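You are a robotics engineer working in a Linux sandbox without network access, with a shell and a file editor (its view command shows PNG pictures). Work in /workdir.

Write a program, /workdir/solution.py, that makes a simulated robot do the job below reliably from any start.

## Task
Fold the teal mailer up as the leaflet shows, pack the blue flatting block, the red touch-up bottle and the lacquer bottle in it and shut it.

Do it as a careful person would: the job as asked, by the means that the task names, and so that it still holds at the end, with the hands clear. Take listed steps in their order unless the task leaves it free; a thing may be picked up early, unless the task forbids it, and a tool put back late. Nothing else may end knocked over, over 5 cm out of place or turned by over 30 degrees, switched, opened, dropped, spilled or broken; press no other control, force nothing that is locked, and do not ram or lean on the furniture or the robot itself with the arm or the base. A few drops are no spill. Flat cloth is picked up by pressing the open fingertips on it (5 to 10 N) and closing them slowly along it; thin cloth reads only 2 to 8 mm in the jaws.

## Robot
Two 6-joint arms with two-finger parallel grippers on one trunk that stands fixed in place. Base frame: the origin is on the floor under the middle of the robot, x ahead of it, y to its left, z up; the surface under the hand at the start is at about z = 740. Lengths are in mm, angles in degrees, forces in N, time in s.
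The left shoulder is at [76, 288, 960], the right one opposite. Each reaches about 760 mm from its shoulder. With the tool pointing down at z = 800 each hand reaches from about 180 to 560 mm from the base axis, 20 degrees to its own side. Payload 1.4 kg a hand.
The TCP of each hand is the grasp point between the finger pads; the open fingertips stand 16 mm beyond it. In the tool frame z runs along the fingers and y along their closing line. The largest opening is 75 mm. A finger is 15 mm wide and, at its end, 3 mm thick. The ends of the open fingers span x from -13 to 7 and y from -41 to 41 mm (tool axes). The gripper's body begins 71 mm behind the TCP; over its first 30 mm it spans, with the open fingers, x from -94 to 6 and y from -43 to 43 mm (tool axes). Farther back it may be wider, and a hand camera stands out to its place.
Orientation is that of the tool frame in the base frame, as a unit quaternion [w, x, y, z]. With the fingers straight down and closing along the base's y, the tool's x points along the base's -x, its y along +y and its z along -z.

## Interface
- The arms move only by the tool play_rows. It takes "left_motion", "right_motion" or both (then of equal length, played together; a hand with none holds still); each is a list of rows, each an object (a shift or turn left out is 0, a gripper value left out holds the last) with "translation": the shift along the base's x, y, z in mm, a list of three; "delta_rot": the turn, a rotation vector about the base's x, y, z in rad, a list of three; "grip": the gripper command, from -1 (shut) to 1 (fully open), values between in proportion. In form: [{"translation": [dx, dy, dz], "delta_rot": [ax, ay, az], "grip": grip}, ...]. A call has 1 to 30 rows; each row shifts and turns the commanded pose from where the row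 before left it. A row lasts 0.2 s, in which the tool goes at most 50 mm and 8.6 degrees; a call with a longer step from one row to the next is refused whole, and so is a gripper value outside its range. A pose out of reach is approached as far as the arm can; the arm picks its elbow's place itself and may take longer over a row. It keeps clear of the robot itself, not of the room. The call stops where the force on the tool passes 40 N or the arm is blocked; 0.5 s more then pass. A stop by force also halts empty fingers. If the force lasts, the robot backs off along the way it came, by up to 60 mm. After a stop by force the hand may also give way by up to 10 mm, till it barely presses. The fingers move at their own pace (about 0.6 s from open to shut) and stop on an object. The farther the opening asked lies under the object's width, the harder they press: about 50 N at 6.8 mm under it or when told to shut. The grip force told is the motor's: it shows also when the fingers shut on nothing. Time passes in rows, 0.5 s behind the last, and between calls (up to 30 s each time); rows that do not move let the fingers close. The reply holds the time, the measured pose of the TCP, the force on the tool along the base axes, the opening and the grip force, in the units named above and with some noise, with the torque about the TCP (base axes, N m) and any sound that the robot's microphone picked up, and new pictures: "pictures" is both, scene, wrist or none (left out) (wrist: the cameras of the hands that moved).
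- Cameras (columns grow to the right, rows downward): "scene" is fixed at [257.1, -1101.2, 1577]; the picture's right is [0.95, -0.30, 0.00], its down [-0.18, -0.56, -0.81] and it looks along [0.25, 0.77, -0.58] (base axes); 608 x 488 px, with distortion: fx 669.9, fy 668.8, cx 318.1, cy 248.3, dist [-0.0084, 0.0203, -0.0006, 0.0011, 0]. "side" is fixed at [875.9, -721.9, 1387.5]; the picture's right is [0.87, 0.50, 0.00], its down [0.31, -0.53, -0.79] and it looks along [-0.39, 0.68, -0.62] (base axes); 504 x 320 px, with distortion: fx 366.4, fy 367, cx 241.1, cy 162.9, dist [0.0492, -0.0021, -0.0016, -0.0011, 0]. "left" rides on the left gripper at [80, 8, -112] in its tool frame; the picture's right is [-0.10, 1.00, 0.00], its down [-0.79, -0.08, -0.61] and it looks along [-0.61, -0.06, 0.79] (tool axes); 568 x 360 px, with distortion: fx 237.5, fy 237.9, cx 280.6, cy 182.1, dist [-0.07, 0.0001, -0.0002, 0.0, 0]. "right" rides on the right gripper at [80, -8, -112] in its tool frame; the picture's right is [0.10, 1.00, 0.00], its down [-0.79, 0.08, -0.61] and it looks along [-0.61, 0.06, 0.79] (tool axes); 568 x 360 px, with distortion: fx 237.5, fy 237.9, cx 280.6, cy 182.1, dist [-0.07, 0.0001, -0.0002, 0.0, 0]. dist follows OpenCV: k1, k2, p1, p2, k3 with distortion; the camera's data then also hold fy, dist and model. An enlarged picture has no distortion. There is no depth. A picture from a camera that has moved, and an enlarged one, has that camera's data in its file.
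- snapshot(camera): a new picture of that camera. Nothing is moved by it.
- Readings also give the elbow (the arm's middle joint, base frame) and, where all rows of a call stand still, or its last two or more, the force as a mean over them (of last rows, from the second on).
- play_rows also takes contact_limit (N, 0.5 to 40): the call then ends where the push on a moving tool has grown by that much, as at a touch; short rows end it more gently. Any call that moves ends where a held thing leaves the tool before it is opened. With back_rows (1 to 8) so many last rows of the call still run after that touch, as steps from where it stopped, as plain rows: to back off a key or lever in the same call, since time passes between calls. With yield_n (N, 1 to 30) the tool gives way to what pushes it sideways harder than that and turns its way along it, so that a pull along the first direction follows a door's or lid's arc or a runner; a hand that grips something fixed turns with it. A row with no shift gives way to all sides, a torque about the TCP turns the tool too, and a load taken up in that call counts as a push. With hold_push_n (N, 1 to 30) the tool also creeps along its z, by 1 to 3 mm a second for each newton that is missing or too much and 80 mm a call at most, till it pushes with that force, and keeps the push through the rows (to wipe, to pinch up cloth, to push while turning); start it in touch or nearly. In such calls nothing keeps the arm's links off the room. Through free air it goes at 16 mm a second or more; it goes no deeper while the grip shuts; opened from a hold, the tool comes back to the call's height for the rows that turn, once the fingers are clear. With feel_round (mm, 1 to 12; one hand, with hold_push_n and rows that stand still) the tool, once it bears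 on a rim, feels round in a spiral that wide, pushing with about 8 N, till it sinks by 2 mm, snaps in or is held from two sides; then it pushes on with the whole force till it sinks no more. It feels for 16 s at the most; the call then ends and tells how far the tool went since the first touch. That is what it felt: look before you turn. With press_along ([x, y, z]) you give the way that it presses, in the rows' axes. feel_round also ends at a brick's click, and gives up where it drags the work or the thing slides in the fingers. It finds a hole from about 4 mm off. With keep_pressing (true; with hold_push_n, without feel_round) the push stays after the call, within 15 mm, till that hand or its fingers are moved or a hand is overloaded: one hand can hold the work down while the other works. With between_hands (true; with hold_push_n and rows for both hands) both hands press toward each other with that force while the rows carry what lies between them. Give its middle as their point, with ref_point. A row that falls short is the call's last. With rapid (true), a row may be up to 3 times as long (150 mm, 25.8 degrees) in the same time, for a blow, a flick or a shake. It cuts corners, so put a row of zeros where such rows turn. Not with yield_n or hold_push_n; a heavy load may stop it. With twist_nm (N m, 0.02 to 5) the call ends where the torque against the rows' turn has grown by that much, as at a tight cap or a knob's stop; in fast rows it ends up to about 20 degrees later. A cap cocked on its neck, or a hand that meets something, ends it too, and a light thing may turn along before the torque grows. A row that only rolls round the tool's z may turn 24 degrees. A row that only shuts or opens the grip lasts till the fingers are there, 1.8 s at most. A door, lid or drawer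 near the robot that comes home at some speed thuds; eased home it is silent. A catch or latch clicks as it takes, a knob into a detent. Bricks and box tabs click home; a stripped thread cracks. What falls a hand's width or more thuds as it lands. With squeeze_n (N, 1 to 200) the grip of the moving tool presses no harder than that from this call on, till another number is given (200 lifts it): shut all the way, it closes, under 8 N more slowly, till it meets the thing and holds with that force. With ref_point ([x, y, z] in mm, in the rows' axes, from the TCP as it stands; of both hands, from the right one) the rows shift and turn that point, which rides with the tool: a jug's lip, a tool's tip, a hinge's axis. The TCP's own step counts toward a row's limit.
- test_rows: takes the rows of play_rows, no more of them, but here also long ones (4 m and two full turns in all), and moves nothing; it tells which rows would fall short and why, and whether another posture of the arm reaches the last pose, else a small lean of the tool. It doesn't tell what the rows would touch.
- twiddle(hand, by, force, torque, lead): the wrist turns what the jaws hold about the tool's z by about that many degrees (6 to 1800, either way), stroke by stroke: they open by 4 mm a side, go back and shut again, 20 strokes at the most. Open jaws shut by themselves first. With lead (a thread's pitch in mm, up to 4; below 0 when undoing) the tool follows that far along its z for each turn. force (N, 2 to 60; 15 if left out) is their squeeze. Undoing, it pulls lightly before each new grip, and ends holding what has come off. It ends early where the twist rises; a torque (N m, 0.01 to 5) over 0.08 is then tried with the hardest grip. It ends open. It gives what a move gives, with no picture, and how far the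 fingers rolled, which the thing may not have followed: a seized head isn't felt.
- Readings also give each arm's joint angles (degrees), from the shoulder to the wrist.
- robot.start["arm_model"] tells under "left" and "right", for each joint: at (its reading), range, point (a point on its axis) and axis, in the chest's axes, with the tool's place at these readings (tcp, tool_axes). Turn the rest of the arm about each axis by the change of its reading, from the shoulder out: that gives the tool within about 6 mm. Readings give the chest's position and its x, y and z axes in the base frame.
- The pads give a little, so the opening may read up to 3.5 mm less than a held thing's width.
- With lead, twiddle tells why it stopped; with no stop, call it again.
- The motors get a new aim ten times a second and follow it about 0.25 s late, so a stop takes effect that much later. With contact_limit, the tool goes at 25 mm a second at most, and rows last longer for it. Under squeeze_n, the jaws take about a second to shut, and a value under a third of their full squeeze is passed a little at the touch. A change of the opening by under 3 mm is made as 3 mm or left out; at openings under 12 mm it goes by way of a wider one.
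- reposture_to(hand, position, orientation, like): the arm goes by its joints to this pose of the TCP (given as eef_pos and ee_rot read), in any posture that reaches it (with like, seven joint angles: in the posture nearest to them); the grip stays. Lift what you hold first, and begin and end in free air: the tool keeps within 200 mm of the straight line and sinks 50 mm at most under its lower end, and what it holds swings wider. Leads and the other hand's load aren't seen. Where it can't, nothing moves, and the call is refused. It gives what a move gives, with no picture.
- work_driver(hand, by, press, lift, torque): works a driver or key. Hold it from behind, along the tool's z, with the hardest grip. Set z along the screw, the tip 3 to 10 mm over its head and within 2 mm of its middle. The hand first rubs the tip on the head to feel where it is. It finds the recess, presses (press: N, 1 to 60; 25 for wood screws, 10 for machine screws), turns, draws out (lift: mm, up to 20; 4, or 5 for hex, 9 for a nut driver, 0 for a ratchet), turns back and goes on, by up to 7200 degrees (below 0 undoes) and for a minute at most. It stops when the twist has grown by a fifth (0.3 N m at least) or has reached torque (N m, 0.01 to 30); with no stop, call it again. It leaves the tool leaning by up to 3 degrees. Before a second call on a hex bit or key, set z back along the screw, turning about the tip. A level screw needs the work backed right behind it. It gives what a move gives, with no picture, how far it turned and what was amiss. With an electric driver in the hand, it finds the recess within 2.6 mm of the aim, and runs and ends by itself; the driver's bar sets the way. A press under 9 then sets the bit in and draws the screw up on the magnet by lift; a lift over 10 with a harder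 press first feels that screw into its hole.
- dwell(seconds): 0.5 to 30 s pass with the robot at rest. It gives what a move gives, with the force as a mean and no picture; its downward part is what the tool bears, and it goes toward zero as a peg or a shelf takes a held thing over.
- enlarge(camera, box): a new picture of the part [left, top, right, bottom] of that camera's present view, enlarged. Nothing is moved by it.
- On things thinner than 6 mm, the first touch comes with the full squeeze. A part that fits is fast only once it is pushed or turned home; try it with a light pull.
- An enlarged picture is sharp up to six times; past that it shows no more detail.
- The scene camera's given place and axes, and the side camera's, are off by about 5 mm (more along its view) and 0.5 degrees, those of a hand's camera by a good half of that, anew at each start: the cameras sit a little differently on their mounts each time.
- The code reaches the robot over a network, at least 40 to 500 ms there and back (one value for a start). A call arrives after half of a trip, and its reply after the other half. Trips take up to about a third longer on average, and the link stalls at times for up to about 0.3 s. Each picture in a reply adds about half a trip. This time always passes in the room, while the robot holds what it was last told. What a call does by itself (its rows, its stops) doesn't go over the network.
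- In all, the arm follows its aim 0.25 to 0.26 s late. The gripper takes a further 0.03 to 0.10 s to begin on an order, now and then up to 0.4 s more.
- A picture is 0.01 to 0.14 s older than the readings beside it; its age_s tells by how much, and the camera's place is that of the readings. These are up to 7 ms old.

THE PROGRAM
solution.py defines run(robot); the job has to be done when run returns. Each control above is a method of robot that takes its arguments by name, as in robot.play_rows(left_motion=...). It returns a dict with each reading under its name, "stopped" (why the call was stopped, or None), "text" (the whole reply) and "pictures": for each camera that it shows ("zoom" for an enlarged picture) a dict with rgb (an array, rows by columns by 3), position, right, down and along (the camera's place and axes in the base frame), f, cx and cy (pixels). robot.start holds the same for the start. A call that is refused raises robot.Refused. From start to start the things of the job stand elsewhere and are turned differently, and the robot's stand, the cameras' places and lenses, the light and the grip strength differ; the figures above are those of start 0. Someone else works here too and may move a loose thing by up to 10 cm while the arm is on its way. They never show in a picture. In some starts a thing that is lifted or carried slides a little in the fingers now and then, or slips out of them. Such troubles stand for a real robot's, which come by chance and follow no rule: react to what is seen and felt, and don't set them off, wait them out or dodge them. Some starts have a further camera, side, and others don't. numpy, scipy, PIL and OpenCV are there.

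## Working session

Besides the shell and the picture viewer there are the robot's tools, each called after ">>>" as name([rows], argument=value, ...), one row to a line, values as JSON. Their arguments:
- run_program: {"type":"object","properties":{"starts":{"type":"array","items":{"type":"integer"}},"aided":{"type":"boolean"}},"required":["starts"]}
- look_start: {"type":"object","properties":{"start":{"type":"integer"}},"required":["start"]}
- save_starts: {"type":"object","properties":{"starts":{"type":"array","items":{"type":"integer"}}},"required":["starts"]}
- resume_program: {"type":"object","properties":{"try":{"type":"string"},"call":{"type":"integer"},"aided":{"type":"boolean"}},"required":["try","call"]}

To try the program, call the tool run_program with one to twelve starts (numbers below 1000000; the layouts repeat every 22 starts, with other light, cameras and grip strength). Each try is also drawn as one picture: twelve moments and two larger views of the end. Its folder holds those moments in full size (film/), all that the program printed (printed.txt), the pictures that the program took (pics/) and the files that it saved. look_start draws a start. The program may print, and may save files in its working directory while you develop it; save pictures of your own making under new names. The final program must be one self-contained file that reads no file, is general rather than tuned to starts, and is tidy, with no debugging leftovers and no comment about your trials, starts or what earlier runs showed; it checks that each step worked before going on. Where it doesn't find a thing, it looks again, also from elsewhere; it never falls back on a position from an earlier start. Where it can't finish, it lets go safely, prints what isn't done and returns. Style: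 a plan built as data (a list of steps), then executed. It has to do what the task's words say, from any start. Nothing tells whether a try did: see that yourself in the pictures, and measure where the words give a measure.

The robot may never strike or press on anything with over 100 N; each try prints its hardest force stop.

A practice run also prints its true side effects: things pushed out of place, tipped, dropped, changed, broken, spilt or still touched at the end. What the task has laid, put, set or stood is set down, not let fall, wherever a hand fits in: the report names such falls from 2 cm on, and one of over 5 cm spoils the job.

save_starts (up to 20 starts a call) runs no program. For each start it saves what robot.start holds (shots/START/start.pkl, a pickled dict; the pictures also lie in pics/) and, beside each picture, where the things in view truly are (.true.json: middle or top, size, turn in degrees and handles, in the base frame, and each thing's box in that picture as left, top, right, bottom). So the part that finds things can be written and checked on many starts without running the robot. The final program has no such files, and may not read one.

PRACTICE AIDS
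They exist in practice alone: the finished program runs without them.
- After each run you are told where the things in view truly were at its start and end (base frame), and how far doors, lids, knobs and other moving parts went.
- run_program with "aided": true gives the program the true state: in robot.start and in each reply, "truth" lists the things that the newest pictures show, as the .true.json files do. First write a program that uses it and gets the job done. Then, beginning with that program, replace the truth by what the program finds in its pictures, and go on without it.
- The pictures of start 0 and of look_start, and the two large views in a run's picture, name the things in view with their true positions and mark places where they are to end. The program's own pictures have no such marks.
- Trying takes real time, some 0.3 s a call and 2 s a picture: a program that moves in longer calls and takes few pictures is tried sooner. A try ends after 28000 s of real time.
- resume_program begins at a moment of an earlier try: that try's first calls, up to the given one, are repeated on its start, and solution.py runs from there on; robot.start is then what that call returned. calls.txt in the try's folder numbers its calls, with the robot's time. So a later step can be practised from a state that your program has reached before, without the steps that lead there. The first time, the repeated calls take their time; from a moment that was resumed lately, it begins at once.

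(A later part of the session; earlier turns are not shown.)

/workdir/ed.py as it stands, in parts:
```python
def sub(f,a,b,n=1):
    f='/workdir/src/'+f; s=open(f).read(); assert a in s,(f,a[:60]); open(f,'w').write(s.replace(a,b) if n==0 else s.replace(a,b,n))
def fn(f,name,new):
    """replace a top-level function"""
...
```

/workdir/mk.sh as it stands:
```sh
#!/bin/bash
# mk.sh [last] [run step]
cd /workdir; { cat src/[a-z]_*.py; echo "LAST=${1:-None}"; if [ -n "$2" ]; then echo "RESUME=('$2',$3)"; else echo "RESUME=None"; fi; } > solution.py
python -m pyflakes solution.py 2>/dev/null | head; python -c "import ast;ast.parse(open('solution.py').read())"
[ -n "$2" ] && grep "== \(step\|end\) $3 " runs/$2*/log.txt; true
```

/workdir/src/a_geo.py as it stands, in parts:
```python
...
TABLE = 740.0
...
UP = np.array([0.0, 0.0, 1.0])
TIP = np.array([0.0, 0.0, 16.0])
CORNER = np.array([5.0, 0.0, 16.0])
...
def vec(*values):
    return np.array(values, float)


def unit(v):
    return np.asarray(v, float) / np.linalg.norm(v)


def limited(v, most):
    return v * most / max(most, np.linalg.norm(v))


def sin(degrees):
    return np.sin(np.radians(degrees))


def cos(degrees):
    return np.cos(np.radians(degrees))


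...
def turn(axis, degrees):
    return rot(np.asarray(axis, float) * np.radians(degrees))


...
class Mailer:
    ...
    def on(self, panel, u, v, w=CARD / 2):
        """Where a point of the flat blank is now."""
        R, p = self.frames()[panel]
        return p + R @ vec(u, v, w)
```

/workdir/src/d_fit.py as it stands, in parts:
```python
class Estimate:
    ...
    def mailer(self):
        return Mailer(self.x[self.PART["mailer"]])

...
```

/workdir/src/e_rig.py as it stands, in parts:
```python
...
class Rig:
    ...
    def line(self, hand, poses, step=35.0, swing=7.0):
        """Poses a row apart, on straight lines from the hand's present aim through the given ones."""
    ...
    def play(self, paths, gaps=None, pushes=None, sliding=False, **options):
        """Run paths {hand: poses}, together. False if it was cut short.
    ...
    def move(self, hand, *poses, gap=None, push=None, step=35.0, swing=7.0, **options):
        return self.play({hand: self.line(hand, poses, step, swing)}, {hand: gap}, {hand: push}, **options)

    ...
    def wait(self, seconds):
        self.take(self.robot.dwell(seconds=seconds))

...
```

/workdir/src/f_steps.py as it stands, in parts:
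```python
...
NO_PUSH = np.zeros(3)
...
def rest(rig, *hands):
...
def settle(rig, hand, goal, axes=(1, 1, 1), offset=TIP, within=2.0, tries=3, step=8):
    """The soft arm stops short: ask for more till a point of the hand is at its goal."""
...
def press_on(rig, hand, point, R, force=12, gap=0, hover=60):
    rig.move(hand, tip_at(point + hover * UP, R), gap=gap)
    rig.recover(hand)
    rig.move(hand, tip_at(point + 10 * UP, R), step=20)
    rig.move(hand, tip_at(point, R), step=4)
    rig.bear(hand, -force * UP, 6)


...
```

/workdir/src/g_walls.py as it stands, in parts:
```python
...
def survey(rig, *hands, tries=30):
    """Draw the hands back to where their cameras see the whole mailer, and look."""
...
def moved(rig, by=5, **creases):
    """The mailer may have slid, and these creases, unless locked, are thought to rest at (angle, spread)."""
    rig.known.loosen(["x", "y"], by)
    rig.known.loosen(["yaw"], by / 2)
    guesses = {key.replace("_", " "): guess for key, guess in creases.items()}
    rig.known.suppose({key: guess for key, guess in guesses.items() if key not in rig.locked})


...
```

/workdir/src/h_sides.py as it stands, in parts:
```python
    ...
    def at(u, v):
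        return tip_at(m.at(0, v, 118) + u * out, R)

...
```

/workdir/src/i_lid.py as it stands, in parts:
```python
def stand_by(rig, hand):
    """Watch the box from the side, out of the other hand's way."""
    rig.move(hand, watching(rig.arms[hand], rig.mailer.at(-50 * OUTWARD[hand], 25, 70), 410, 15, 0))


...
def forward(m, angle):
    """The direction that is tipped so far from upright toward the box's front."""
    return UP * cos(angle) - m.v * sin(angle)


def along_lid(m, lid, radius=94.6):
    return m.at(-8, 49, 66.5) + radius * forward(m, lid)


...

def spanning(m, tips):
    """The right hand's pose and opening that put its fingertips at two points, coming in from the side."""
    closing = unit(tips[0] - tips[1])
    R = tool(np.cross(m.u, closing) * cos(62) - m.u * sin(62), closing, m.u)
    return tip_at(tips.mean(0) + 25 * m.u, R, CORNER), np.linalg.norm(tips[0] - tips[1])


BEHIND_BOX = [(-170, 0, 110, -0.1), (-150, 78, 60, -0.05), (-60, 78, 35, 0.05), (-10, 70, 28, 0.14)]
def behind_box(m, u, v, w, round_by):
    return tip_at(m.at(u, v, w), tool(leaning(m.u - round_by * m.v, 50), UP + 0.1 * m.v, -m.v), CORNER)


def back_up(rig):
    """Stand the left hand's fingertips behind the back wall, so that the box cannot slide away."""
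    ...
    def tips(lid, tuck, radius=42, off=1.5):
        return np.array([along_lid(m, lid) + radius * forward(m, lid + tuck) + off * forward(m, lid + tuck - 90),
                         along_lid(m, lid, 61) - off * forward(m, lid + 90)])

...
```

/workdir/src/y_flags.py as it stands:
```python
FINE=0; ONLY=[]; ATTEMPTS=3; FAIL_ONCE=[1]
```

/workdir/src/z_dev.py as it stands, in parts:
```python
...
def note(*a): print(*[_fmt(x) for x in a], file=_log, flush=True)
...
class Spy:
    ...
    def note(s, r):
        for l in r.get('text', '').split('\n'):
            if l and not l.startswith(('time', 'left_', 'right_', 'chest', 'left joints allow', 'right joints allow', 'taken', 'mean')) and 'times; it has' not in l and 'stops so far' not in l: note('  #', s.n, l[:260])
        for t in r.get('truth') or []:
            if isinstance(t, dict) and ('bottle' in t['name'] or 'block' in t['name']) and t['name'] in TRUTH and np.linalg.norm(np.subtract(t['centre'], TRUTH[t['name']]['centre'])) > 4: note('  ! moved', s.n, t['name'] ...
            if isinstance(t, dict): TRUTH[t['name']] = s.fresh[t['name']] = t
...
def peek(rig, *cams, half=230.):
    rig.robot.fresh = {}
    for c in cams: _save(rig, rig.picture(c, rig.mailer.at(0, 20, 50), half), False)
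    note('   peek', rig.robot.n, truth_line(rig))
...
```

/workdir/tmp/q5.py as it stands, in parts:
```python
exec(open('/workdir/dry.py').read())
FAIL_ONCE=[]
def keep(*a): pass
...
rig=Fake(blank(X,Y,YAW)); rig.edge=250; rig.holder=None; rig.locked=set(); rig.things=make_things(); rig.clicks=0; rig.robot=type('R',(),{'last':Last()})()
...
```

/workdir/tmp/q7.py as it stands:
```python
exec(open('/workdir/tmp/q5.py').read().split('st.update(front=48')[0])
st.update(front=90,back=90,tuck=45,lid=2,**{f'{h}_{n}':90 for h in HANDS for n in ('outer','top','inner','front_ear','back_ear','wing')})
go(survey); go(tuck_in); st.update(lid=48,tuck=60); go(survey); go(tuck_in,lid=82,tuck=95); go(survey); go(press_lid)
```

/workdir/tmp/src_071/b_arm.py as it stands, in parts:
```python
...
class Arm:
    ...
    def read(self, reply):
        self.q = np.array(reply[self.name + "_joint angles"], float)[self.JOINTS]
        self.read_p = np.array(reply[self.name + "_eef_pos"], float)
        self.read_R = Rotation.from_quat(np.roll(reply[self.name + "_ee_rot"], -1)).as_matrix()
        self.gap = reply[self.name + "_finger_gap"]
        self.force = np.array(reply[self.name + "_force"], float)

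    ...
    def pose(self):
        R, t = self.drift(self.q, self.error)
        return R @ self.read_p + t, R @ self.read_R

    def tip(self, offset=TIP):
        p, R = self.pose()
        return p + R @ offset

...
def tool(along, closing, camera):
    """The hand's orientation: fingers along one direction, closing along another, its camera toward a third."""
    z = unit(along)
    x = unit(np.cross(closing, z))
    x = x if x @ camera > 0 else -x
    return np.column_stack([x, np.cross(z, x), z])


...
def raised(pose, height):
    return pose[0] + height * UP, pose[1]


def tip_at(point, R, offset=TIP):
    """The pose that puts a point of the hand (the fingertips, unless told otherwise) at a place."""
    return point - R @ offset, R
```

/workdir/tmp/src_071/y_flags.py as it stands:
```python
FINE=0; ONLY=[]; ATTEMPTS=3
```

```bash
cd /workdir; cat > /tmp/e.py <<'E'
exec(open('/workdir/ed.py').read())
fn('i_lid.py','spanning','''
def spanning(m, tips, skew=0.0):
    """The right hand's pose that puts its fingertips at two points, coming in from the side."""
    closing = turn(m.u, skew) @ unit(tips[0] - tips[1])
    return tip_at(tips.mean(0) + 10 * m.u, tool(np.cross(m.u, closing) * cos(55) - m.u * sin(55), closing, m.u), CORNER)
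''')
fn('i_lid.py','tuck_in','''
def astride(m, lid, tuck, radius=61.0, off=1.5):
    """Two fingertip places: on the tuck flap's outer face, and on or behind the lid's."""
    return np.array([along_lid(m, lid) + 36 * forward(m, lid + tuck) + 1.5 * forward(m, lid + tuck - 90),
                     along_lid(m, lid, radius) - off * forward(m, lid + 90)])


def tuck_in(rig):
    """Straddle the tuck's crease and squeeze, which bends the flap right in, and bring the lid down like that."""
    if rig.mailer["lid"] > 70:
        return
    back_up(rig)
    m, arm = rig.mailer, rig.arms["right"]
    extra, skew = np.zeros(3), 0.0

    def bending(tuck):
        lid, radius, off = (np.interp(tuck, (45, 66, 86, 98, 124), values) for values in (
            (0, 6, 12, 16, 30), (112, 88, 66, 61, 61), (22, 14, 7, 1.5, 1.5)))
        return astride(m, max(lid, min(m["lid"], 48)), tuck, radius, off)

    def span(tips, push=-2.5 * UP):
        p, R = spanning(m, tips, skew)
        path = rig.line("right", [(p + extra, R)], 4, 3)
        gaps = np.linspace(arm.gap, np.linalg.norm(tips[0] - tips[1]), len(path) + 1)[1:]
        rig.play({"right": path + path[-1:]}, {"right": np.r_[gaps, gaps[-1]]}, {"right": push}, sliding=True)
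        note("lag", (p + R @ TIP - arm.tip()) @ m.R, arm.gap, gaps[-1], skew, arm.force @ m.R), peek(rig, "scene")
        return p + R @ TIP - arm.tip()

    first = bending(m["tuck"])
    p, R = spanning(m, first)
    out = np.cross(unit(first[0] - first[1]), m.u)
    rig.move("right", (p + 45 * out + 110 * m.u + 20 * UP, R), (p + 35 * out + 60 * m.u, R), (p + 20 * out, R), gap=60)
    settle(rig, "right", p + 16 * out, offset=np.zeros(3))
    extra = (arm.aim[0] - arm.pose()[0]) * vec(1, 1, 0)
    span(first, NO_PUSH)
    for tuck in (66, 80, 88):
        if tuck > m["tuck"] + 5:
            extra = limited(extra + 0.6 * span(bending(tuck)), 10)
    for tuck in (98, 111, 124):
        span(bending(tuck))
    for lid in (42, 52, 59, 64, 65):
        if lid > min(m["lid"], 48):
            behind = np.degrees(span(astride(m, lid, 124)) @ forward(m, lid + 105) / 70)
            skew = np.clip(skew + 0.7 * behind, -18, 18)
    span(astride(m, 67, 100))
    skew = 0.0
    for lid, height in ((74, 86), (86, 80)):
        span(np.array([m.at(-8, -64, height), astride(m, lid, 0)[1]]))
    rig.wait(12)
    rig.move("right", raised(arm.pose(), 10), raised(arm.pose(), 70), step=15, push=NO_PUSH)
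    rig.move("left", *[behind_box(m, *place) for place in BEHIND_BOX[::-1]], step=15)
    moved(rig, 8, lid=(80, 8), tuck=(95, 6), left_wing=(90, 2), right_wing=(90, 2))
    survey(rig)
''')
E
python /tmp/e.py; cat src/g_walls.py; cat src/h_sides.py
```

```text
PINCH_U, PINCH_HEIGHT, PINCH_LEAN = -50, 27, 30


def pinch(rig, hand, closing=(), what="card"):
    """Shut the fingers, on the way through some poses, and check that they hold one thickness of card."""
    arm = rig.arms[hand]
    rig.play({hand: rig.line(hand, closing, 6) + [closing[-1] if closing else arm.aim] * 4}, {hand: 0})
    note("pinch", arm.gap)
    if not 1 < arm.gap < 5:
        raise Trouble(f"the {hand} hand missed the {what}")


def draw_back(rig, hand, by=60):
    rig.shift(hand, -by * rig.arms[hand].aim[1][:, 2], step=15)


def lift_blank(rig):
    """Pressing on the overhang tips the blank up, so that the right hand gets a finger under the end of a side wall."""
    m, left = rig.mailer, rig.arms["left"]
    spot = m.at(-45, -105, CARD)
    R = tool(leaning(TOWARD_ROBOT, np.clip((228 - spot[0]) / 1.8, 0, 33)), m.v, -m.u)
    side = tool(leaning(-m.u, 62), UP, -m.v)

    def under(u, gap, height=7):
        return tip_at(m.at(u, 12, height), side, lower_tip(side, gap))

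    rig.move("right", under(250, 44, 70), under(240, 44, 15), gap=44)
    press_on(rig, "left", vec(rig.edge + 14, spot[1], spot[2]), R, 5)
    level = left.tip()[2]
    rig.move("left", tip_at(vec(rig.edge + 14, spot[1], level + 14), R), tip_at(vec(*spot[:2], level + 14), R), push=NO_PUSH, step=12)
    settle(rig, "left", spot, (1, 1, 0))
    rig.shift("left", -14 * UP, step=4)
    settle(rig, "left", vec(0, 0, level - 0.3 * (rig.edge - left.tip()[0])), (0, 0, 1), within=1.2, tries=5, step=3)
    note("seesaw", level, left.tip(), rig.edge, left.force)
    rig.move("right", under(236, 44), step=5)
    settle(rig, "right", m.at(236, 12, 7), offset=lower_tip(side, 44))
    rig.move("right", under(195, 44), step=8)
    pinch(rig, "right", [under(195, 3, 10)], "side wall")
    rig.shift("left", -14 * R[:, 2], step=5)
    draw_back(rig, "left", 110)
    rest(rig, "left")
    to = Mailer.lying(min(425, rig.edge + 182), 0, -95)
    pitch = turn(-to.u, 18)
    R = to.R @ m.R.T @ side
    rig.move("right", tip_at(to.at(190, 12, 22), R), tip_at(to.at(190, 12, 40), pitch @ R), step=15, swing=4)
    rig.known.suppose({"x": (to["x"], 8), "y": (0, 8), "z": (TABLE + 22, 8), "tilt x": (-15 * to.u[0], 4), "tilt y": (15, 4), "yaw": (to["yaw"], 4),
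                       "back": (8, 4), "lid": (7, 4), "right outer": (8, 5), "right top": (10, 5), "right inner": (10, 5),
                       "left outer": (0, 4), "front": (0, 2)})
    rig.move("left", watching(left, to.at(-20, -40, 30), 300, 20, 60))
    rig.look("left", "scene", tries=40)


def wall_pose(m, crease, wall):
    """The pose that pinches the front wall, given a point on its crease and its angle from the bench."""
    level = unit([*m.v[:2], 0])
    up = unit(np.cross(np.cross(m.u, -level * cos(wall) + UP * sin(wall)), m.u))
    return tip_at(crease + PINCH_HEIGHT * up, tool(-up * cos(PINCH_LEAN) + m.u * sin(PINCH_LEAN), np.cross(up, m.u), -m.u))


def take_front(rig):
    m = rig.mailer
    tip = m.on("front", PINCH_U, -49 - PINCH_HEIGHT)
    R = wall_pose(m, tip, 47)[1]
    rig.move("left", tip_at(tip - 60 * R[:, 2] + 40 * UP, R), tip_at(tip - 60 * R[:, 2], R), gap=64)
    rig.move("left", tip_at(tip, R), step=12)
    pinch(rig, "left", what="front wall")
    rig.grip("right", 40)
    draw_back(rig, "right", 28)
    rig.move("right", tip_at(m.on("right inner", 245, 12) + 110 * UP, tool(leaning(-m.u, 35), m.v + UP, -m.u)))


def swung(m, floor, wall, lift=0):
    """The pose that holds the front wall, with the floor raised about the back crease. Both angles from the bench."""
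    return wall_pose(m, m.at(PINCH_U, 49 - 98 * cos(floor), CARD / 2 + 98 * sin(floor) + lift), wall)


def work_place(rig):
    """Where the box is made: on the bench, and within both hands' reach up to the top of its lid."""
    beyond = max(0, rig.edge - 324)
    return Mailer.lying(394 + beyond, -8 - beyond, -91)


def fold_back(rig):
    """Crease the back wall: it stays on the bench while the floor is swung over it by the front wall."""
    m, arm = Mailer.lying(342, -5, -77), rig.arms["left"]
    rig.move("left", swung(m, 22, 55), step=15, swing=4)
    press_on(rig, "right", m.at(50, 180, CARD), tool(leaning(-m.u + 0.2 * m.v, 35), m.v, -m.u), 14)
    peek(rig, "scene", half=300)
    for floor, wall in ((40, 58), (65, 72), (90, 88), (120, 104)):
        along = -m.v * cos(floor) + UP * sin(floor)
        rig.move("left", swung(m, floor, wall), step=9, swing=5, push=3 * np.cross(along, m.u) - 2.5 * along)
    peek(rig, "scene", "right", half=300)
    rig.move("left", swung(m, 100, 92, 2), swung(m, 80, 78, 2), swung(m, 65, 66, 2), step=12, push=NO_PUSH)
    lift_off(rig, "right", 20)
    rig.shift("right", 110 * m.u + 15 * m.v + 110 * UP)
    rest(rig, "right")
    m = work_place(rig)
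    rig.move("left", swung(m, 45, 50, 18), swung(m, 15, 45, 8), swung(m, 0, 55), swung(m, 0, 104), step=15)
    rig.move("left", swung(m, 0, 54), step=15)
    rig.grip("left", 24)
    draw_back(rig, "left", 70)
    rig.known.suppose({key: (0, 0) for key in Mailer.KEYS})
    rig.known.suppose({"x": (m["x"], 8), "y": (m["y"], 8), "z": (TABLE, 0), "yaw": (m["yaw"], 3), "front": (48, 8), "back": (55, 8), "lid": (0, 4)})
    survey(rig)


def survey(rig, *hands, tries=30):
    """Draw the hands back to where their cameras see the whole mailer, and look."""
    hands = hands or HANDS
    poses = {hand: watching(rig.arms[hand], rig.mailer.at(-45 * OUTWARD[hand], 0, 45), 330, 5, 15, 19) for hand in hands}
    rig.play({hand: rig.line(hand, [pose]) for hand, pose in poses.items()})
    for hand in hands:
        rig.recover(hand)
    rig.look(*hands, "scene", tries=tries)


def check(rig, crease, least, most):
    if not least < rig.mailer[crease] < most:
        raise Trouble(f"the {crease} stands at {rig.mailer[crease]:.0f} degrees")
    rig.known.expect(crease, None, min(3, rig.known.spread(crease)))


def moved(rig, by=5, **creases):
    """The mailer may have slid, and these creases, unless locked, are thought to rest at (angle, spread)."""
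    rig.known.loosen(["x", "y"], by)
    rig.known.loosen(["yaw"], by / 2)
    guesses = {key.replace("_", " "): guess for key, guess in creases.items()}
    rig.known.suppose({key: guess for key, guess in guesses.items() if key not in rig.locked})


def fold_front(rig):
    """Push the front wall well past upright, so that it springs back to about upright.

    The right hand goes on holding the floor down, since the lid's weight could now tip the blank over.
    """
    m = rig.mailer

    def along(angle):
        return UP * sin(angle) - m.v * cos(angle)

    def against(angle, radius=47):
        point = m.at(-5, -49, CARD / 2) + radius * along(angle) - 4 * along(angle + 90)
        return tip_at(point, tool(leaning(m.v + 0.3 * m.u, np.interp(angle, (70, 148), (35, 50))), m.v, -m.u))

    first = m["front"]
    if first > 74 or m["back"] > 65:
        return
    start = against(first - 27, 62)
    press_on(rig, "right", m.at(50, 24, CARD), tool(leaning(-m.u, 40), m.v, m.u), 20, hover=90)
    rig.move("left", (start[0] + 70 * UP - 30 * m.u, start[1]), start, gap=0)
    rig.move("left", against(first - 5), step=8)
    sweep(rig, "left", against, lambda angle: along(angle + 90), np.linspace(first + 18, 146, 6), 4)
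    note(m.local(rig.arms["left"].tip()), rig.arms["left"].force, m.local(rig.arms["right"].tip())), peek(rig, "scene")
    rig.wait(25)
    rig.move("left", against(135), against(110), against(80), against(55, 70), step=12, push=NO_PUSH)
    rig.shift("left", 90 * UP - 70 * m.u)
    moved(rig, 3, front=(82, 6))


def press_back(rig):
    """Draw the standing lid forward and press on the back wall, so that it is bent well past upright too."""
    m, arm = rig.mailer, rig.arms["right"]

    def behind(angle, radius=None, off=6):
        radius = radius or np.interp(angle, (120, 135, 148), (135, 100, 58))
        return steepest(arm, m.at(15, 49 + radius * cos(angle) + off * sin(angle), radius * sin(angle) - off * cos(angle)))

    first = m["back"] + m["lid"] * 2 / 3
    press_on(rig, "left", m.at(-178, 10, CARD), tool(leaning(m.u, 40), m.v, -m.u), 12)
    if arm.push.any():
        lift_off(rig, "right", 100)
    rig.move("right", behind(100, 255), behind(80, 255), behind(first, 250, 25), gap=0)
    rig.move("right", behind(first, 240, 45), behind(first, 180, 45), step=15)
    rig.move("right", *[behind(angle, 180, 25) for angle in np.arange(first + 10, 80, 12)], behind(90, 180), behind(105, 165), behind(120), step=12)
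    sweep(rig, "right", behind, lambda angle: -UP, (132, 142, 149, 153), 4, 20)
    note(m.local(arm.tip()), m.local(behind(153)[0] + behind(153)[1] @ TIP), arm.force), peek(rig, "scene", "left")
    rig.wait(25)
    rig.move("right", behind(135, 75), behind(120), behind(105, 165), behind(90, 185), behind(78, 190, 35), step=10, push=NO_PUSH)
    rig.move("right", behind(78, 250, 25))
    lift_off(rig, "left", 100)
    moved(rig, 3, back=(86, 6), lid=(0, 5))
    rig.move("right", behind(115, 260))
    survey(rig)


def hold_pose(m, hand):
    """The pose that pinches the upright front wall from the hand's own side, its wrist well out of the other's way."""
    inward = m.u * OUTWARD[hand]
    return tip_at(m.at(-26 * OUTWARD[hand], -49, 37), tool(leaning(inward, 47), m.v, -inward))


def hold_front(rig, hand):
    """Pinch the front wall and bear down on it. A box that has strayed is drawn back to its place."""
    if rig.holder == hand:
        return
    let_go(rig)
    m, place = rig.mailer, work_place(rig)
    p, R = hold_pose(m, hand)
    out = -m.v * 35 * cos(m["front"])
    rig.move(hand, (p + out + 75 * UP, R), gap=40, squeeze_n=200)
    rig.move(hand, (p + out, R), step=12)
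    settle(rig, hand, p + out, offset=np.zeros(3))
    pinch(rig, hand, [(p, R)], "front wall")
    rig.holder = hand
    strayed = np.linalg.norm(m.p - place.p) > 20 or abs(wrap(m["yaw"] - place["yaw"])) > 9
    if strayed:
        rig.move(hand, hold_pose(place, hand), step=6, swing=2)
        rig.known.suppose({key: (place[key], 5) for key in ("x", "y", "yaw")})
    rig.bear(hand, -10 * UP)
    moved(rig, 3, front=(90, 2))
    if strayed:
        survey(rig, OTHER[hand])


def let_go(rig):
    hand, rig.holder = rig.holder, None
    if hand:
        rig.bear(hand, NO_PUSH, 3)
        rig.grip(hand, 36)
        rig.shift(hand, 75 * UP, step=15)
        moved(rig, 2, front=(None, 4))
        survey(rig)


def fold_ear(rig, hand, wall):
    """Push an ear well past square. One that already stands square enough, or behind a raised wall, is left alone."""
    m, name, s, t = rig.mailer, f"{hand} {wall} ear", -OUTWARD[hand], 1 if wall == "back" else -1
    if m[name] > 81 or m[f"{hand} outer"] > 25:
        return
    hinge, arm = m.at(82.4 * s, t * (49 + 20 * cos(m[wall])), 15), rig.arms[hand]

    def along(angle):
        return s * m.u * cos(angle) - t * m.v * sin(angle)

    def against(angle, radius=33, off=4):
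        R = tool(leaning(-s * m.u + m.v * (wall == "back") * angle / 450, 40), m.v, UP) @ turn(UP, -22 * s)
        return tip_at(hinge + radius * along(angle) - off * along(angle + 90), R)

    p, R = against(0, 33, 24)
    rig.move(hand, (p + 70 * s * m.u + 110 * UP - 90 * m.v * (wall == "back"), R), (p + 60 * s * m.u + 15 * UP, R), gap=0)
    rig.move(hand, (p, R), step=15)
    settle(rig, hand, p, offset=np.zeros(3), within=3)
    sweep(rig, hand, against, lambda angle: along(angle + 90), np.linspace(25, 152 if m[name] < 50 else 160, 6), 2, 16)
    note(m.local(arm.tip()), m.local(against(145)[0] + against(145)[1] @ TIP), m.local(rig.arms[OTHER[hand]].tip())), peek(rig, hand)
    rig.wait(15)
    rig.move(hand, against(120), against(90), against(55, 36), step=10, push=NO_PUSH)
    rig.shift(hand, 60 * s * m.u + 60 * UP)
    moved(rig, 3, **{name: (88, 10), wall: (None, 4)})
    survey(rig, hand)
def right_back(rig, hand):
    """Nudge the back wall upright by the lid's wing."""
    m, out = rig.mailer, -OUTWARD[hand] * rig.mailer.u
    if rig.locked or m[f"{hand} outer"] > 25:
        return
    R = tool(leaning(-out + 0.2 * m.v, 50), m.v, UP) @ turn(UP, 30 * OUTWARD[hand])

    def at(u, v):
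        return tip_at(m.at(0, v, 118) + u * out, R)

    rig.move(hand, at(175, 0), at(165, 105), at(112, 105), gap=0)
    rig.move(hand, at(112, 36), step=10)
    rig.move(hand, at(112, 75), step=6)
    rig.move(hand, at(175, 75), at(215, 0))
    moved(rig, 1, back=(85, 4))


def over_side(m, hand, across, height, lean, gap):
    """The pose that puts the inner fingertip so far in from the foot of a side wall, and so high."""
    inward = OUTWARD[hand] * m.u
    R = turn(np.cross(inward, UP), lean) @ tool(leaning(m.v, 30), m.u, -m.v)
    point = m.at(0, -12, height) + (across - 87.2) * inward
    return tip_at(point, R, CORNER + vec(0, np.sign(R[:, 1] @ inward) * gap / 2, 0))


def through(rig, hand, m, stages, push=None):
    """Take a hand through stages of (across, height, lean, gap) over its side wall."""
    steps = np.vstack([np.linspace(a, b, 5)[1:] for a, b in zip(stages, stages[1:])])
    rig.play({hand: [over_side(m, hand, *step) for step in steps]}, {hand: steps[:, 3]}, {hand: push}, sliding=True)


def raise_side(rig, hand):
    """Stand the outer wall up. If it lies flat, the holding hand tips the box so that a finger gets under its end."""
    m, holder, inward = rig.mailer, OTHER[hand], OUTWARD[hand] * rig.mailer.u

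    def shut(across, height, lean=56):
        return over_side(m, hand, across, height, lean, 0)

    if m[f"{hand} outer"] > 25:
        rig.move(hand, over_side(m, hand, -120, 150, 45, 52), over_side(m, hand, -95, 72, 56, 52), gap=52)
        through(rig, hand, m, [(-95, 72, 56, 52), (-55, 72, 56, 52), (-15, 76, 56, 52), (17, 92, 55, 54), ROLL[0]])
        return
    level = rig.arms[holder].aim
    roll, pivot = turn(np.cross(UP, inward), 7), m.p + 86 * inward
    rig.move(hand, shut(-165, 90, 45), shut(-155, 25), gap=0)
    rig.move(holder, (pivot + roll @ (level[0] - pivot), roll @ level[1]), push=NO_PUSH, step=4, swing=2)
    rig.move(hand, shut(-150, 9), step=6)
    settle(rig, hand, shut(-150, 9)[0], offset=np.zeros(3), within=3)
    rig.move(hand, shut(-112, 9), shut(-106, 32), step=8)
    rig.move(holder, level, push=-10 * UP, step=3, swing=2)
    rig.move(hand, *[shut(-108 * cos(angle) - 3, 108 * sin(angle)) for angle in range(30, 91, 15)], step=12)
    peek(rig, "scene")
    through(rig, hand, m, [(-3, 108, 56, 0), (-3, 108, 56, 28), (-2, 108, 56, 55), (18, 106, 55, 55), ROLL[0]])


ROLL = [(32, 96, 53, 55), (42, 81, 44, 58), (45, 63, 30, 54), (41, 47, 19, 45), (33, 36, 9, 35), (24, 27, 0, 27)]


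def lock_side(rig, hand):
    """Roll the inner wall down over the ears, squeeze it to the outer wall and draw it down till its tab clicks in."""
    m, arm, clicks = rig.mailer, rig.arms[hand], rig.clicks
    through(rig, hand, m, ROLL, -3 * UP)
    note(m.local(arm.tip(CORNER)), arm.gap, arm.force @ m.R), peek(rig, "scene")
    closing = [over_side(m, hand, across, 22, -5, across + 5) for across in (18, 14, 10, 10, 10)]
    rig.play({hand: closing}, {hand: 0}, {hand: NO_PUSH}, sliding=True, squeeze_n=12)
    for harder in (15, 20, 28, 40):
        if arm.gap > 14:
            rig.grip(hand, 0, squeeze_n=harder)
    note(m.local(arm.tip(CORNER)), arm.gap), peek(rig, "scene")
    for squeeze in (10, 16, 22, 10, 16, 26):
        rig.grip(hand, 17)
        rig.move(hand, over_side(m, hand, 11, 30, -2, 17), step=8, sliding=True)
        rig.grip(hand, 0, squeeze_n=squeeze)
        height = arm.tip()[2]
        note("sq", squeeze, m.local(arm.tip(CORNER)), arm.gap, rig.robot.last[hand + "_grip_force"], arm.force)
        for push in range(8, 33, 8):
            rig.move(hand, over_side(m, hand, 8, 20, -2, 10), step=3, push=-push * UP, sliding=True)
            note("   ", push, m.local(arm.tip(CORNER)), arm.gap, arm.force)
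            if rig.clicks > clicks or rig.stopped or arm.tip()[2] < height - 9:
                break
        peek(rig, "scene")
        rig.bear(hand, NO_PUSH, 3)
        if rig.clicks > clicks:
            break
    slid = (arm.tip() - m.at(-82.4 * OUTWARD[hand], 0)) @ m.u * m.u
    rig.known.suppose({"x": (m["x"] + slid[0], 3), "y": (m["y"] + slid[1], 3)})
    rig.grip(hand, 30, squeeze_n=200)
    rig.shift(hand, 65 * UP - 10 * m.v, step=15)
    walls = [f"{hand} {name}" for name in ("outer", "top", "inner")]
    if rig.clicks == clicks:
        moved(rig, 6, **dict.fromkeys(walls, (70, 20)))
        survey(rig, hand)
        check(rig, f"{hand} outer", 80, 100)
    square = walls + [f"{hand} front ear", f"{hand} back ear"] + ["front", "back"] * bool(rig.locked)
    moved(rig, 3, **{"back": (88, 2), **dict.fromkeys(square, (90, 0))})
    rig.locked.update(square)
    survey(rig, hand)


def seat_side(rig, hand):
    """Press on top of a side wall, so that its tab goes right home."""
    m, arm = rig.mailer, rig.arms[hand]
    top, inward = m.at(-80 * OUTWARD[hand], -3, 68), OUTWARD[hand] * m.u
    R = tool(leaning(m.v, 11), m.v, -inward)
    stand_by(rig, OTHER[hand])
    rig.move(hand, tip_at(top + 40 * UP, R), tip_at(top + 12 * UP, R), gap=0)
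    settle(rig, hand, top + 10 * UP, within=1.5)
    rig.shift(hand, -10 * UP, step=4)
    rig.bear(hand, 3 * inward - 22 * UP, 12)
    note(m.local(arm.tip()), arm.force), peek(rig, OTHER[hand])
    rig.bear(hand, NO_PUSH)
    lift_off(rig, hand, 60)
    moved(rig, 3)
    survey(rig)
```

```bash
cd /workdir; cat > /tmp/e.py <<'E'
exec(open('/workdir/ed.py').read())
sub('i_lid.py','''    def bending(tuck):
''','''    def bending(tuck, least=min(m["lid"], 48)):
''')
sub('i_lid.py','max(lid, min(m["lid"], 48)), tuck','max(lid, least), tuck')
sub('i_lid.py','first = bending(m["tuck"])','first = bending(m["tuck"], m["lid"])')
E
python /tmp/e.py; ./mk.sh; for a in "394 -8 -91" "424 -30 -87" "375 -5 -92"; do python tmp/q7.py $a 'lump|pitch|body|HAND|cam|rail|fin'; done
```

```text
survey () 
tuck_in () l:back_:fin:back=0 l:back_:fin:lid=4 l:back_:fin:LBE=6 l:back_:fin:LO=5 l:back_:fin:LW=8 l:back_:fin:LI=9 l:back_:rail:back=9 l:back_:rail:lid=9 l:back_:rail:LW=9 l:back_:rail:LO=8 r:span:fin:tuck=-1 r:span:fin:lid=-1 r:span:rail:tuck=-1 r:span:rail:lid=7 r:span:fin:front=5 r:span:fin:RW=-1 r:span:rail:RW=-1 r:span:body:tuck=3 r:tuck_:fin:tuck=-1 r:tuck_:fin:RW=-1 r:tuck_:rail:tuck=-1 r:tuck_:rail:RW=-1 r:tuck_:body:tuck=1
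survey () 
tuck_in () l:back_:fin:back=0 l:back_:fin:lid=4 l:back_:fin:LBE=6 l:back_:fin:LO=5 l:back_:fin:LI=9 l:back_:rail:back=9 l:back_:rail:LO=8 r:span:fin:tuck=-1 r:span:fin:lid=-1 r:span:rail:tuck=0 r:span:fin:front=5 r:span:rail:lid=-1 r:span:fin:RW=3 r:span:rail:RW=-1 r:tuck_:fin:lid=-1 r:tuck_:fin:tuck=-1 r:tuck_:fin:RW=9 r:tuck_:rail:lid=2 r:tuck_:rail:tuck=4 r:tuck_:rail:RW=6
survey () 
press_lid () r:press:pitch:HAND=29 r:press:fin:lid=2 r:press:fin:tuck=5 r:lift_:fin:lid=5 r:lift_:fin:tuck=7 r:lift_:pitch:HAND=27 l:surve:fin:HAND=30 l:surve:rail:HAND=29 l:surve:body:HAND=37 l:surve:lump:HAND=4 r:surve:lump:HAND=41 r:surve:pitch:HAND=20
survey () r:surve:fin:HAND=39
tuck_in () l:back_:fin:back=0 l:back_:fin:lid=4 l:back_:fin:LO=5 l:back_:fin:LBE=6 l:back_:fin:LW=8 l:back_:fin:LI=9 l:back_:rail:back=9 l:back_:rail:lid=9 l:back_:rail:LW=9 l:back_:rail:LO=8 r:tuck_in:mg=-10 r:span:fin:tuck=-1 r:span:fin:lid=-1 r:span:rail:tuck=-1 r:span:rail:lid=7 r:span:fin:front=5 r:span:fin:RW=-1 r:span:rail:RW=-1 r:span:body:tuck=3 r:tuck_:fin:tuck=-1 r:tuck_:fin:RW=-1 r:tuck_:rail:tuck=-1 r:tuck_:rail:RW=-1 r:tuck_:body:tuck=1
survey () 
tuck_in () l:back_:fin:back=0 l:back_:fin:lid=4 l:back_:fin:LO=5 l:back_:fin:LBE=6 l:back_:fin:LI=9 l:back_:rail:back=9 l:back_:rail:LO=8 r:span:fin:tuck=-1 r:span:fin:lid=-1 r:span:rail:tuck=0 r:span:fin:front=5 r:span:rail:lid=-1 r:span:fin:RW=3 r:span:rail:RW=-1 r:tuck_:fin:lid=-1 r:tuck_:fin:tuck=-1 r:tuck_:fin:RW=9 r:tuck_:rail:lid=2 r:tuck_:rail:tuck=4 r:tuck_:rail:RW=6
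survey () 
press_lid () r:press:pitch:HAND=34 r:press:fin:lid=2 r:press:fin:tuck=5 r:lift_:fin:lid=5 r:lift_:fin:tuck=7 r:lift_:pitch:HAND=33 l:surve:fin:HAND=36 l:surve:rail:HAND=34 l:surve:body:HAND=41 l:surve:lump:HAND=8 r:surve:pitch:HAND=21 r:surve:rail:HAND=43
survey () 
tuck_in () l:back_:fin:back=0 l:back_:fin:lid=4 l:back_:fin:LBE=6 l:back_:fin:LO=5 l:back_:fin:LW=8 l:back_:fin:LI=9 l:back_:rail:back=9 l:back_:rail:lid=9 l:back_:rail:LW=9 l:back_:rail:LO=8 r:span:fin:tuck=-1 r:span:fin:lid=-1 r:span:rail:tuck=-1 r:span:rail:lid=7 r:span:fin:front=5 r:span:fin:RW=-1 r:span:rail:RW=-1 r:span:body:tuck=3 r:tuck_:fin:tuck=-1 r:tuck_:fin:RW=-1 r:tuck_:rail:tuck=-1 r:tuck_:rail:RW=-1 r:tuck_:body:tuck=1
survey () 
tuck_in () l:back_:fin:back=0 l:back_:fin:lid=4 l:back_:fin:LBE=6 l:back_:fin:LO=5 l:back_:fin:LI=9 l:back_:rail:back=9 l:back_:rail:LO=8 r:span:fin:tuck=-1 r:span:fin:lid=-1 r:span:rail:tuck=0 r:span:fin:front=5 r:span:rail:lid=-1 r:span:fin:RW=3 r:span:rail:RW=-1 r:tuck_:fin:lid=-1 r:tuck_:fin:tuck=-1 r:tuck_:fin:RW=9 r:tuck_:rail:lid=2 r:tuck_:rail:tuck=4 r:tuck_:rail:RW=6
survey () 
press_lid () r:press:pitch:HAND=28 r:press:fin:lid=2 r:press:fin:tuck=5 r:lift_:fin:lid=5 r:lift_:fin:tuck=7 r:lift_:pitch:HAND=26 l:surve:fin:HAND=26 l:surve:rail:HAND=25 l:surve:body:HAND=36 l:surve:lump:HAND=3 r:surve:lump:HAND=30 r:surve:pitch:HAND=25 r:surve:rail:HAND=41
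```

```bash
cd /workdir; cat > /tmp/e.py <<'E'
exec(open('/workdir/ed.py').read())
sub('i_lid.py','(p + 45 * out + 110 * m.u + 20 * UP, R), (p + 35 * out + 60 * m.u, R), (p + 20 * out, R), gap=60)','(p + 55 * out + 90 * m.u - 60 * m.v, R), (p + 42 * out + 20 * m.u - 12 * m.v, R), (p + 20 * out, R), gap=60)')
sub('i_lid.py','''    m = rig.mailer
    stand_by(rig, "left")
    press_on(rig, "right", m.on("lid"''','''    m = rig.mailer
    rest(rig, "left")
    press_on(rig, "right", m.on("lid"''')
E
python /tmp/e.py; ./mk.sh; for a in "394 -8 -91" "424 -30 -87"; do python tmp/q7.py $a 'lump|pitch|HAND|cam'; done; ./mk.sh None 071 18
```

```text
survey () 
tuck_in () 
survey () 
tuck_in () 
survey () 
press_lid () 
survey () r:surve:fin:HAND=39
tuck_in () 
survey () 
tuck_in () 
survey () 
press_lid () 
runs/071_start12/log.txt:== step 18 shut the lid call 672
runs/071_start14/log.txt:== step 18 shut the lid call 616
runs/071_start17/log.txt:== step 18 shut the lid call 704
runs/071_start7/log.txt:== step 18 shut the lid call 610
runs/071_start9/log.txt:== step 18 shut the lid call 589
```

>>> resume_program(try="071_start14", call=616, aided=true)

```text
start 14: the program ran to its end; ended at 1349 s after 165 calls; force stops 0; side effects: none; picture: runs/076_start14/film.png
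truly, at the start (base frame, mm): teal mailer middle [458.0, 70.0, 741.0], turned -79.0 degrees; blue flatting block middle [618.0, -130.0, 750.0], turned 114.0 degrees; teal mailer inside top [462.0, 71.0, 743.0], turned -79.0 degrees; red touch-up bottle middle [536.0, 385.0, 760.0], turned 116.0 degrees; lacquer bottle middle [636.0, 336.0, 760.0], turned 73.0 degrees; teal mailer right front ear middle [399.0, -47.0, 741.0], turned to -0.0 degrees (shut 90.0, open 0.0); teal mailer left front ear middle [360.0, 158.0, 741.0], turned to -0.0 degrees (shut 90.0, open 0.0); teal mailer left inner wall middle [422.0, 256.0, 741.0], turned to -0.0 degrees (shut 90.0, open 0.0); teal mailer front wall middle [378.0, 55.0, 741.0], turned to 0.0 degrees (shut 90.0, open 0.0); teal mailer left wall top middle [429.0, 222.0, 741.0], turned to -0.0 degrees (shut 90.0, open 0.0); teal mailer right outer wall middle [480.0, -46.0, 741.0], turned to -0.0 degrees (shut 90.0, open 0.0); teal mailer right wall top middle [487.0, -81.0, 741.0], turned to -0.0 degrees (shut 90.0, open 0.0); teal mailer right inner wall middle [493.0, -115.0, 741.0], turned to -0.0 degrees (shut 90.0, open 0.0); teal mailer left outer wall middle [435.0, 187.0, 741.0], turned to -0.0 degrees (shut 90.0, open 0.0); teal mailer right back ear middle [556.0, -17.0, 741.0], turned to 0.0 degrees (shut 90.0, open 0.0); teal mailer left back ear middle [517.0, 187.0, 741.0], turned to 0.0 degrees (shut 90.0, open 0.0)
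truly, at the end (base frame, mm): teal mailer middle [436.0, -16.0, 741.0], turned -84.0 degrees; blue flatting block middle [438.0, -45.0, 753.0], turned 7.0 degrees; teal mailer inside top [440.0, -15.0, 743.0], turned -84.0 degrees; red touch-up bottle middle [452.0, 23.0, 763.0], turned 91.0 degrees; lacquer bottle middle [420.0, 11.0, 763.0], turned 70.0 degrees; teal mailer right wall top middle [445.0, -98.0, 806.0], turned to 92.6 degrees (shut 90.0, open 0.0); teal mailer right lid wing middle [440.0, -88.0, 815.0], turned to 95.0 degrees (shut 90.0, open 0.0); teal mailer right front ear middle [418.0, -101.0, 772.0], turned to 89.4 degrees (shut 90.0, open 0.0); teal mailer right outer wall middle [445.0, -101.0, 774.0], turned to 89.6 degrees (shut 90.0, open 0.0); teal mailer right inner wall middle [444.0, -94.0, 775.0], turned to 86.8 degrees (shut 90.0, open 0.0); teal mailer tuck flap middle [379.0, -22.0, 856.0], turned to 48.3 degrees (shut 90.0, open 0.0); teal mailer left wall top middle [427.0, 66.0, 807.0], turned to 89.7 degrees (shut 90.0, open 0.0); teal mailer left lid wing middle [424.0, 58.0, 815.0], turned to 89.0 degrees (shut 90.0, open 0.0); teal mailer left front ear middle [400.0, 64.0, 772.0], turned to 89.4 degrees (shut 90.0, open 0.0); teal mailer left outer wall middle [427.0, 70.0, 774.0], turned to 89.6 degrees (shut 90.0, open 0.0); teal mailer left inner wall middle [428.0, 63.0, 775.0], turned to 89.6 degrees (shut 90.0, open 0.0)
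truly, parts that move: teal mailer right front ear turns from 90 (shut) to 0 (open) degrees: -0 at the start, -13.9 to 144.3 on the way, 89.4 at the end; teal mailer left front ear turns from 90 (shut) to 0 (open) degrees: -0 at the start, -13.9 to 150.9 on the way, 89.4 at the end; teal mailer left inner wall turns from 90 (shut) to 0 (open) degrees: -0 at the start, -0 to 110.8 on the way, 89.6 at the end; teal mailer front wall turns from 90 (shut) to 0 (open) degrees: 0 at the start, -14.2 to 141.6 on the way, 90.4 at the end; teal mailer left wall top turns from 90 (shut) to 0 (open) degrees: -0 at the start, -0.4 to 99.5 on the way, 89.7 at the end; teal mailer right outer wall turns from 90 (shut) to 0 (open) degrees: -0 at the start, -1.6 to 90.5 on the way, 89.6 at the end; teal mailer right wall top turns from 90 (shut) to 0 (open) degrees: -0 at the start, -0.1 to 94.4 on the way, 92.6 at the end; teal mailer right inner wall turns from 90 (shut) to 0 (open) degrees: -0 at the start, -0 to 107.3 on the way, 86.8 at the end
Could not shut the lid: the lid stands at 56 degrees
Could not shut the lid: the lid stands at 56 degrees
Could not shut the lid: the lid stands at 56 degrees
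```

```bash
cd /workdir; W=200 ./sh 076_start14 "== step 18" 50; ls runs/076_start14/*.jpg | head -30
```

```text
== step 18 shut the lid call 616
-- tuck_in [] 616
[-9.2 51.8 30.7]
look 622 [0.72 0.68] [422.4 -21.9 -88.4] front=90 back=90 lid=-2 tuck=50 LW=87 RW=94 | true [427, -16] y-88 back=90 front=90 LW=89
lag [ 0.5 -2.1 3.5] 48.1 48.4 0.00 [-0.2 0.9 0. ]
peek 626 [427, -16] y-88 back=90 front=90 LW=89 lid=3 RW=95 tuck=50
lag [-1.5 -4.4 3.5] 51 51.5 0.00 [-0.2 2.8 1.6]
peek 628 [427, -16] y-88 back=91 front=90 LW=89 lid=11 RW=95 tuck=55
lag [ 0.8 -0.4 -2.8] 54.1 53.3 0.00 [ 0.8 -0.9 2.3]
peek 630 [427, -16] y-88 back=91 front=90 LW=89 lid=15 RW=95 tuck=64
lag [ 0.8 4.1 -1.8] 54.2 52.9 0.00 [-0.2 1.5 3.1]
peek 632 [427, -16] y-88 back=91 front=90 LW=89 lid=20 RW=95 tuck=72
lag [ 1.1 7.2 -2.8] 47.1 48 0.00 [ 1.3 -0.8 4.8]
peek 634 [427, -16] y-88 back=91 front=90 LW=89 lid=24 RW=95 tuck=80
lag [ 0.5 18.1 2.4] 41.7 41.9 0.00 [ 0.2 -1.1 3.6]
peek 636 [427, -16] y-88 back=91 LW=89 lid=38 RW=95 tuck=84
lag [ 0.9 22.9 8.3] 35.5 35.4 0.00 [ 1.2 -3.4 5.9]
peek 638 [428, -15] y-88 back=91 front=90 LW=89 lid=51 RW=95 tuck=92
lag [ 1.6 21.3 13.2] 35.7 35.4 0.00 [-0.1 -1.4 1.9]
peek 640 [430, -14] y-88 back=91 front=90 LW=89 lid=65 RW=95 tuck=89
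lag [ 1.8 17.9 8.5] 35.9 35.4 -13 [ 0.3 -2.8 2.5]
peek 642 [430, -14] y-88 back=91 front=90 LW=89 lid=70 RW=95 tuck=82
lag [ 1.7 17.4 8.1] 35.5 35.4 -18 [ 0.1 -2.2 2.6]
peek 644 [430, -15] y-87 back=91 front=90 LW=89 lid=77 RW=95 tuck=71
lag [ 1.6 17.7 11.4] 35.2 35.4 -18 [ 0. -2.3 3.4]
peek 646 [430, -15] y-87 back=91 front=90 LW=89 lid=84 RW=95 tuck=64
lag [ 1.5 17.5 10.7] 35.2 35.4 -18 [ 0.5 -2.4 4.5]
peek 648 [430, -15] y-87 back=91 front=91 LW=89 lid=84 RW=95 tuck=64
lag [-0.6 6.9 7.7] 47.3 47.1 -18 [ 0.5 -0.9 2.1]
peek 650 [430, -15] y-87 back=91 front=91 LW=89 lid=83 RW=95 tuck=55
lag [-1.1 -0.4 5.2] 53.4 54.8 0.00 [0.5 0.6 1. ]
peek 652 [430, -15] y-87 back=91 front=91 LW=89 lid=79 RW=95 tuck=52
lag [ 1.1 -3.9 0.4] 53.4 52.8 0.00 [-0.2 0.1 2.9]
peek 654 [430, -15] y-87 back=91 front=91 LW=89 lid=86 RW=95 tuck=51
look 661 [0.70 0.72 0.85] [424.7 -20.9 -88.3] front=90 back=90 lid=56 tuck=47 LW=91 RW=91 | true [430, -15] y-87 LW=89 lid=53 RW=95 tuck=51
FAILED 661 [check] Trouble('the lid stands at 56 degrees') 
look 673 [0.70 0.71 0.85] [424.7 -20.9 -88.3] front=90 back=90 lid=56 tuck=47 LW=91 RW=92 | true [430, -15] y-87 LW=89 lid=53 RW=95 tuck=51
-- tuck_in [] 673
[-9.7 50.6 30. ]
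look 679 [0.70 0.67] [425. -20.7 -88.3] front=90 back=90 lid=56 tuck=47 LW=91 RW=92 | true [430, -15] y-87 back=91 front=91 LW=89 lid=53
lag [2. 0.3 2.3] 46.9 47.8 0.00 [-0. -0.4 0.4]
peek 683 [430, -15] y-87 back=91 front=91 LW=89 lid=59 RW=95 tuck=52
lag [-4.2 9. 14.9] 50 51.5 0.00 [ 0.2 -1.5 0.4]
peek 685 [430, -15] y-87 back=91 front=91 LW=89 lid=62 RW=95 tuck=52
lag [-2.4 4.3 6.3] 53 53.3 0.00 [-0.3 -1.4 0.4]
peek 687 [430, -15] y-87 back=91 front=91 LW=89 lid=64 RW=95 tuck=52
lag [-1.7 4.2 5.4] 53 52.9 0.00 [-0.5 -0.3 0.6]
peek 689 [430, -15] y-87 back=91 front=91 LW=89 lid=67 RW=95 tuck=52
lag [-1.6 5.1 5.5] 47.1 48 0.00 [0.5 0.1 0.7]
peek 691 [430, -15] y-87 back=91 front=91 LW=89 lid=72 RW=95 tuck=52
lag [-2.5 9.2 10.1] 41.3 41.9 0.00 [ 0.5 -1. 0.8]
runs/076_start14/v622_right.jpg
runs/076_start14/v622_scene.jpg
runs/076_start14/v626_scene.jpg
runs/076_start14/v628_scene.jpg
runs/076_start14/v630_scene.jpg
runs/076_start14/v632_scene.jpg
runs/076_start14/v634_scene.jpg
runs/076_start14/v636_scene.jpg
runs/076_start14/v638_scene.jpg
runs/076_start14/v640_scene.jpg
runs/076_start14/v642_scene.jpg
runs/076_start14/v644_scene.jpg
runs/076_start14/v646_scene.jpg
runs/076_start14/v648_scene.jpg
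runs/076_start14/v650_scene.jpg
runs/076_start14/v652_scene.jpg
runs/076_start14/v654_scene.jpg
runs/076_start14/v661_left.jpg
runs/076_start14/v661_right.jpg
runs/076_start14/v661_scene.jpg
runs/076_start14/v673_left.jpg
runs/076_start14/v673_right.jpg
runs/076_start14/v673_scene.jpg
runs/076_start14/v679_right.jpg
runs/076_start14/v679_scene.jpg
runs/076_start14/v683_scene.jpg
runs/076_start14/v685_scene.jpg
runs/076_start14/v687_scene.jpg
runs/076_start14/v689_scene.jpg
runs/076_start14/v691_scene.jpg
```

```bash
cd /workdir; cat > /tmp/e.py <<'E'
exec(open('/workdir/ed.py').read())
fn('i_lid.py','spanning','''
def spanning(m, tips):
    """The right hand's pose that puts its fingertips at two points, coming in from the side."""
    closing = unit(tips[0] - tips[1])
    return tip_at(tips.mean(0) + 10 * m.u, tool(np.cross(m.u, closing) * cos(48) - m.u * sin(48), closing, m.u), CORNER)
''')
fn('i_lid.py','astride','''
def astride(m, lid, tuck, radius=61.0, off=1.5):
    """Two fingertip places: on the tuck flap's outer face, and on or behind the lid's."""
    return np.array([along_lid(m, lid) + 40 * forward(m, lid + tuck) + 1.5 * forward(m, lid + tuck - 90),
                     along_lid(m, lid, radius) - off * forward(m, lid + 90)])
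''')
fn('i_lid.py','tuck_in','''
def tuck_in(rig):
    """Straddle the tuck's crease and squeeze, which bends the flap right in, and bring the lid down like that.

    The lid is first let go forward by half, so that its own spring keeps the crease between the fingers.
    """
    if rig.mailer["lid"] > 70:
        return
    back_up(rig)
    rig.known.x[60:62] += (rig.mailer.v * INJECT[0])[:2]; rig.known.x[62] += INJECT[1]
    m, arm = rig.mailer, rig.arms["right"]
    extra = np.zeros(3)

    def bending(share):
        lid, tuck, radius, off = (np.interp(share, (0, 0.15, 0.3, 0.45, 0.62, 1), values) for values in (
            (m["lid"], 22, 34, 40, 43, 45), (48, 59, 70, 81, 93, 121), (116, 88, 68, 61, 61, 61), (20, 13, 9, 5, 1.5, 1.5)))
        return astride(m, max(lid, min(m["lid"], 47)), max(tuck, m["tuck"]), radius, off)

    def span(tips, push):
        p, R = spanning(m, tips)
        path = rig.line("right", [(p + extra, R)], 4, 3)
        gaps = np.linspace(arm.gap, np.linalg.norm(tips[0] - tips[1]), len(path) + 1)[1:]
        rig.play({"right": path + path[-1:] * 2}, {"right": np.r_[gaps, gaps[-1], gaps[-1]]}, {"right": push}, sliding=True)
        note("lag", (p + R @ TIP - arm.tip()) @ m.R, extra @ m.R, arm.gap, gaps[-1]), peek(rig, "scene")
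        return limited(extra + 0.6 * (p + R @ TIP - arm.tip()), 14)

    p, R = spanning(m, bending(0))
    rig.move("right", (p + 55 * UP + 90 * m.u - 50 * m.v, R), (p + 42 * UP + 20 * m.u, R), (p + 20 * UP, R), gap=55)
    settle(rig, "right", p + 16 * UP, offset=np.zeros(3))
    extra = (arm.aim[0] - arm.pose()[0]) * vec(1, 1, 0)
    inward = 2 * m.v - 2.3 * UP
    for share in (0, 0.07, 0.15, 0.3, 0.45, 0.62, 0.81, 1, 1):
        extra = span(bending(share), min(1, share / 0.7) * inward)
    for lid in (53, 60, 65):
        extra = span(astride(m, lid, 121), inward)
    extra = span(astride(m, 66, 102), -2 * UP)
    for lid, height in ((72, 86), (84, 82)):
        span(np.array([m.at(-8, -64, height), astride(m, lid, 0)[1]]), -3 * UP)
        extra = extra * vec(0, 0, 1)
    rig.wait(12)
    rig.move("right", raised(arm.pose(), 10), raised(arm.pose(), 70), step=15, push=NO_PUSH)
    rig.move("left", *[behind_box(m, *place) for place in BEHIND_BOX[::-1]], step=15)
    rig.known.x[62] = TABLE
    moved(rig, 8, lid=(80, 8), tuck=(95, 6), left_wing=(90, 2), right_wing=(90, 2))
    survey(rig)
''')
E
python /tmp/e.py; echo 'FINE=0; ONLY=[]; ATTEMPTS=1; INJECT=(0,0)' > src/y_flags.py; sed -i 's/^FAIL_ONCE=\[\]/INJECT=(0,0)/' tmp/q5.py; ./mk.sh; for a in "394 -8 -91" "424 -30 -87"; do python tmp/q7.py $a 'lump|pitch|HAND|cam'; done; ./mk.sh None 071 18 >/dev/null
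```

```text
survey () 
tuck_in () 
survey () 
tuck_in () 
survey () 
press_lid () 
survey () r:surve:fin:HAND=39
tuck_in () 
survey () 
tuck_in () 
survey () 
press_lid () 
```

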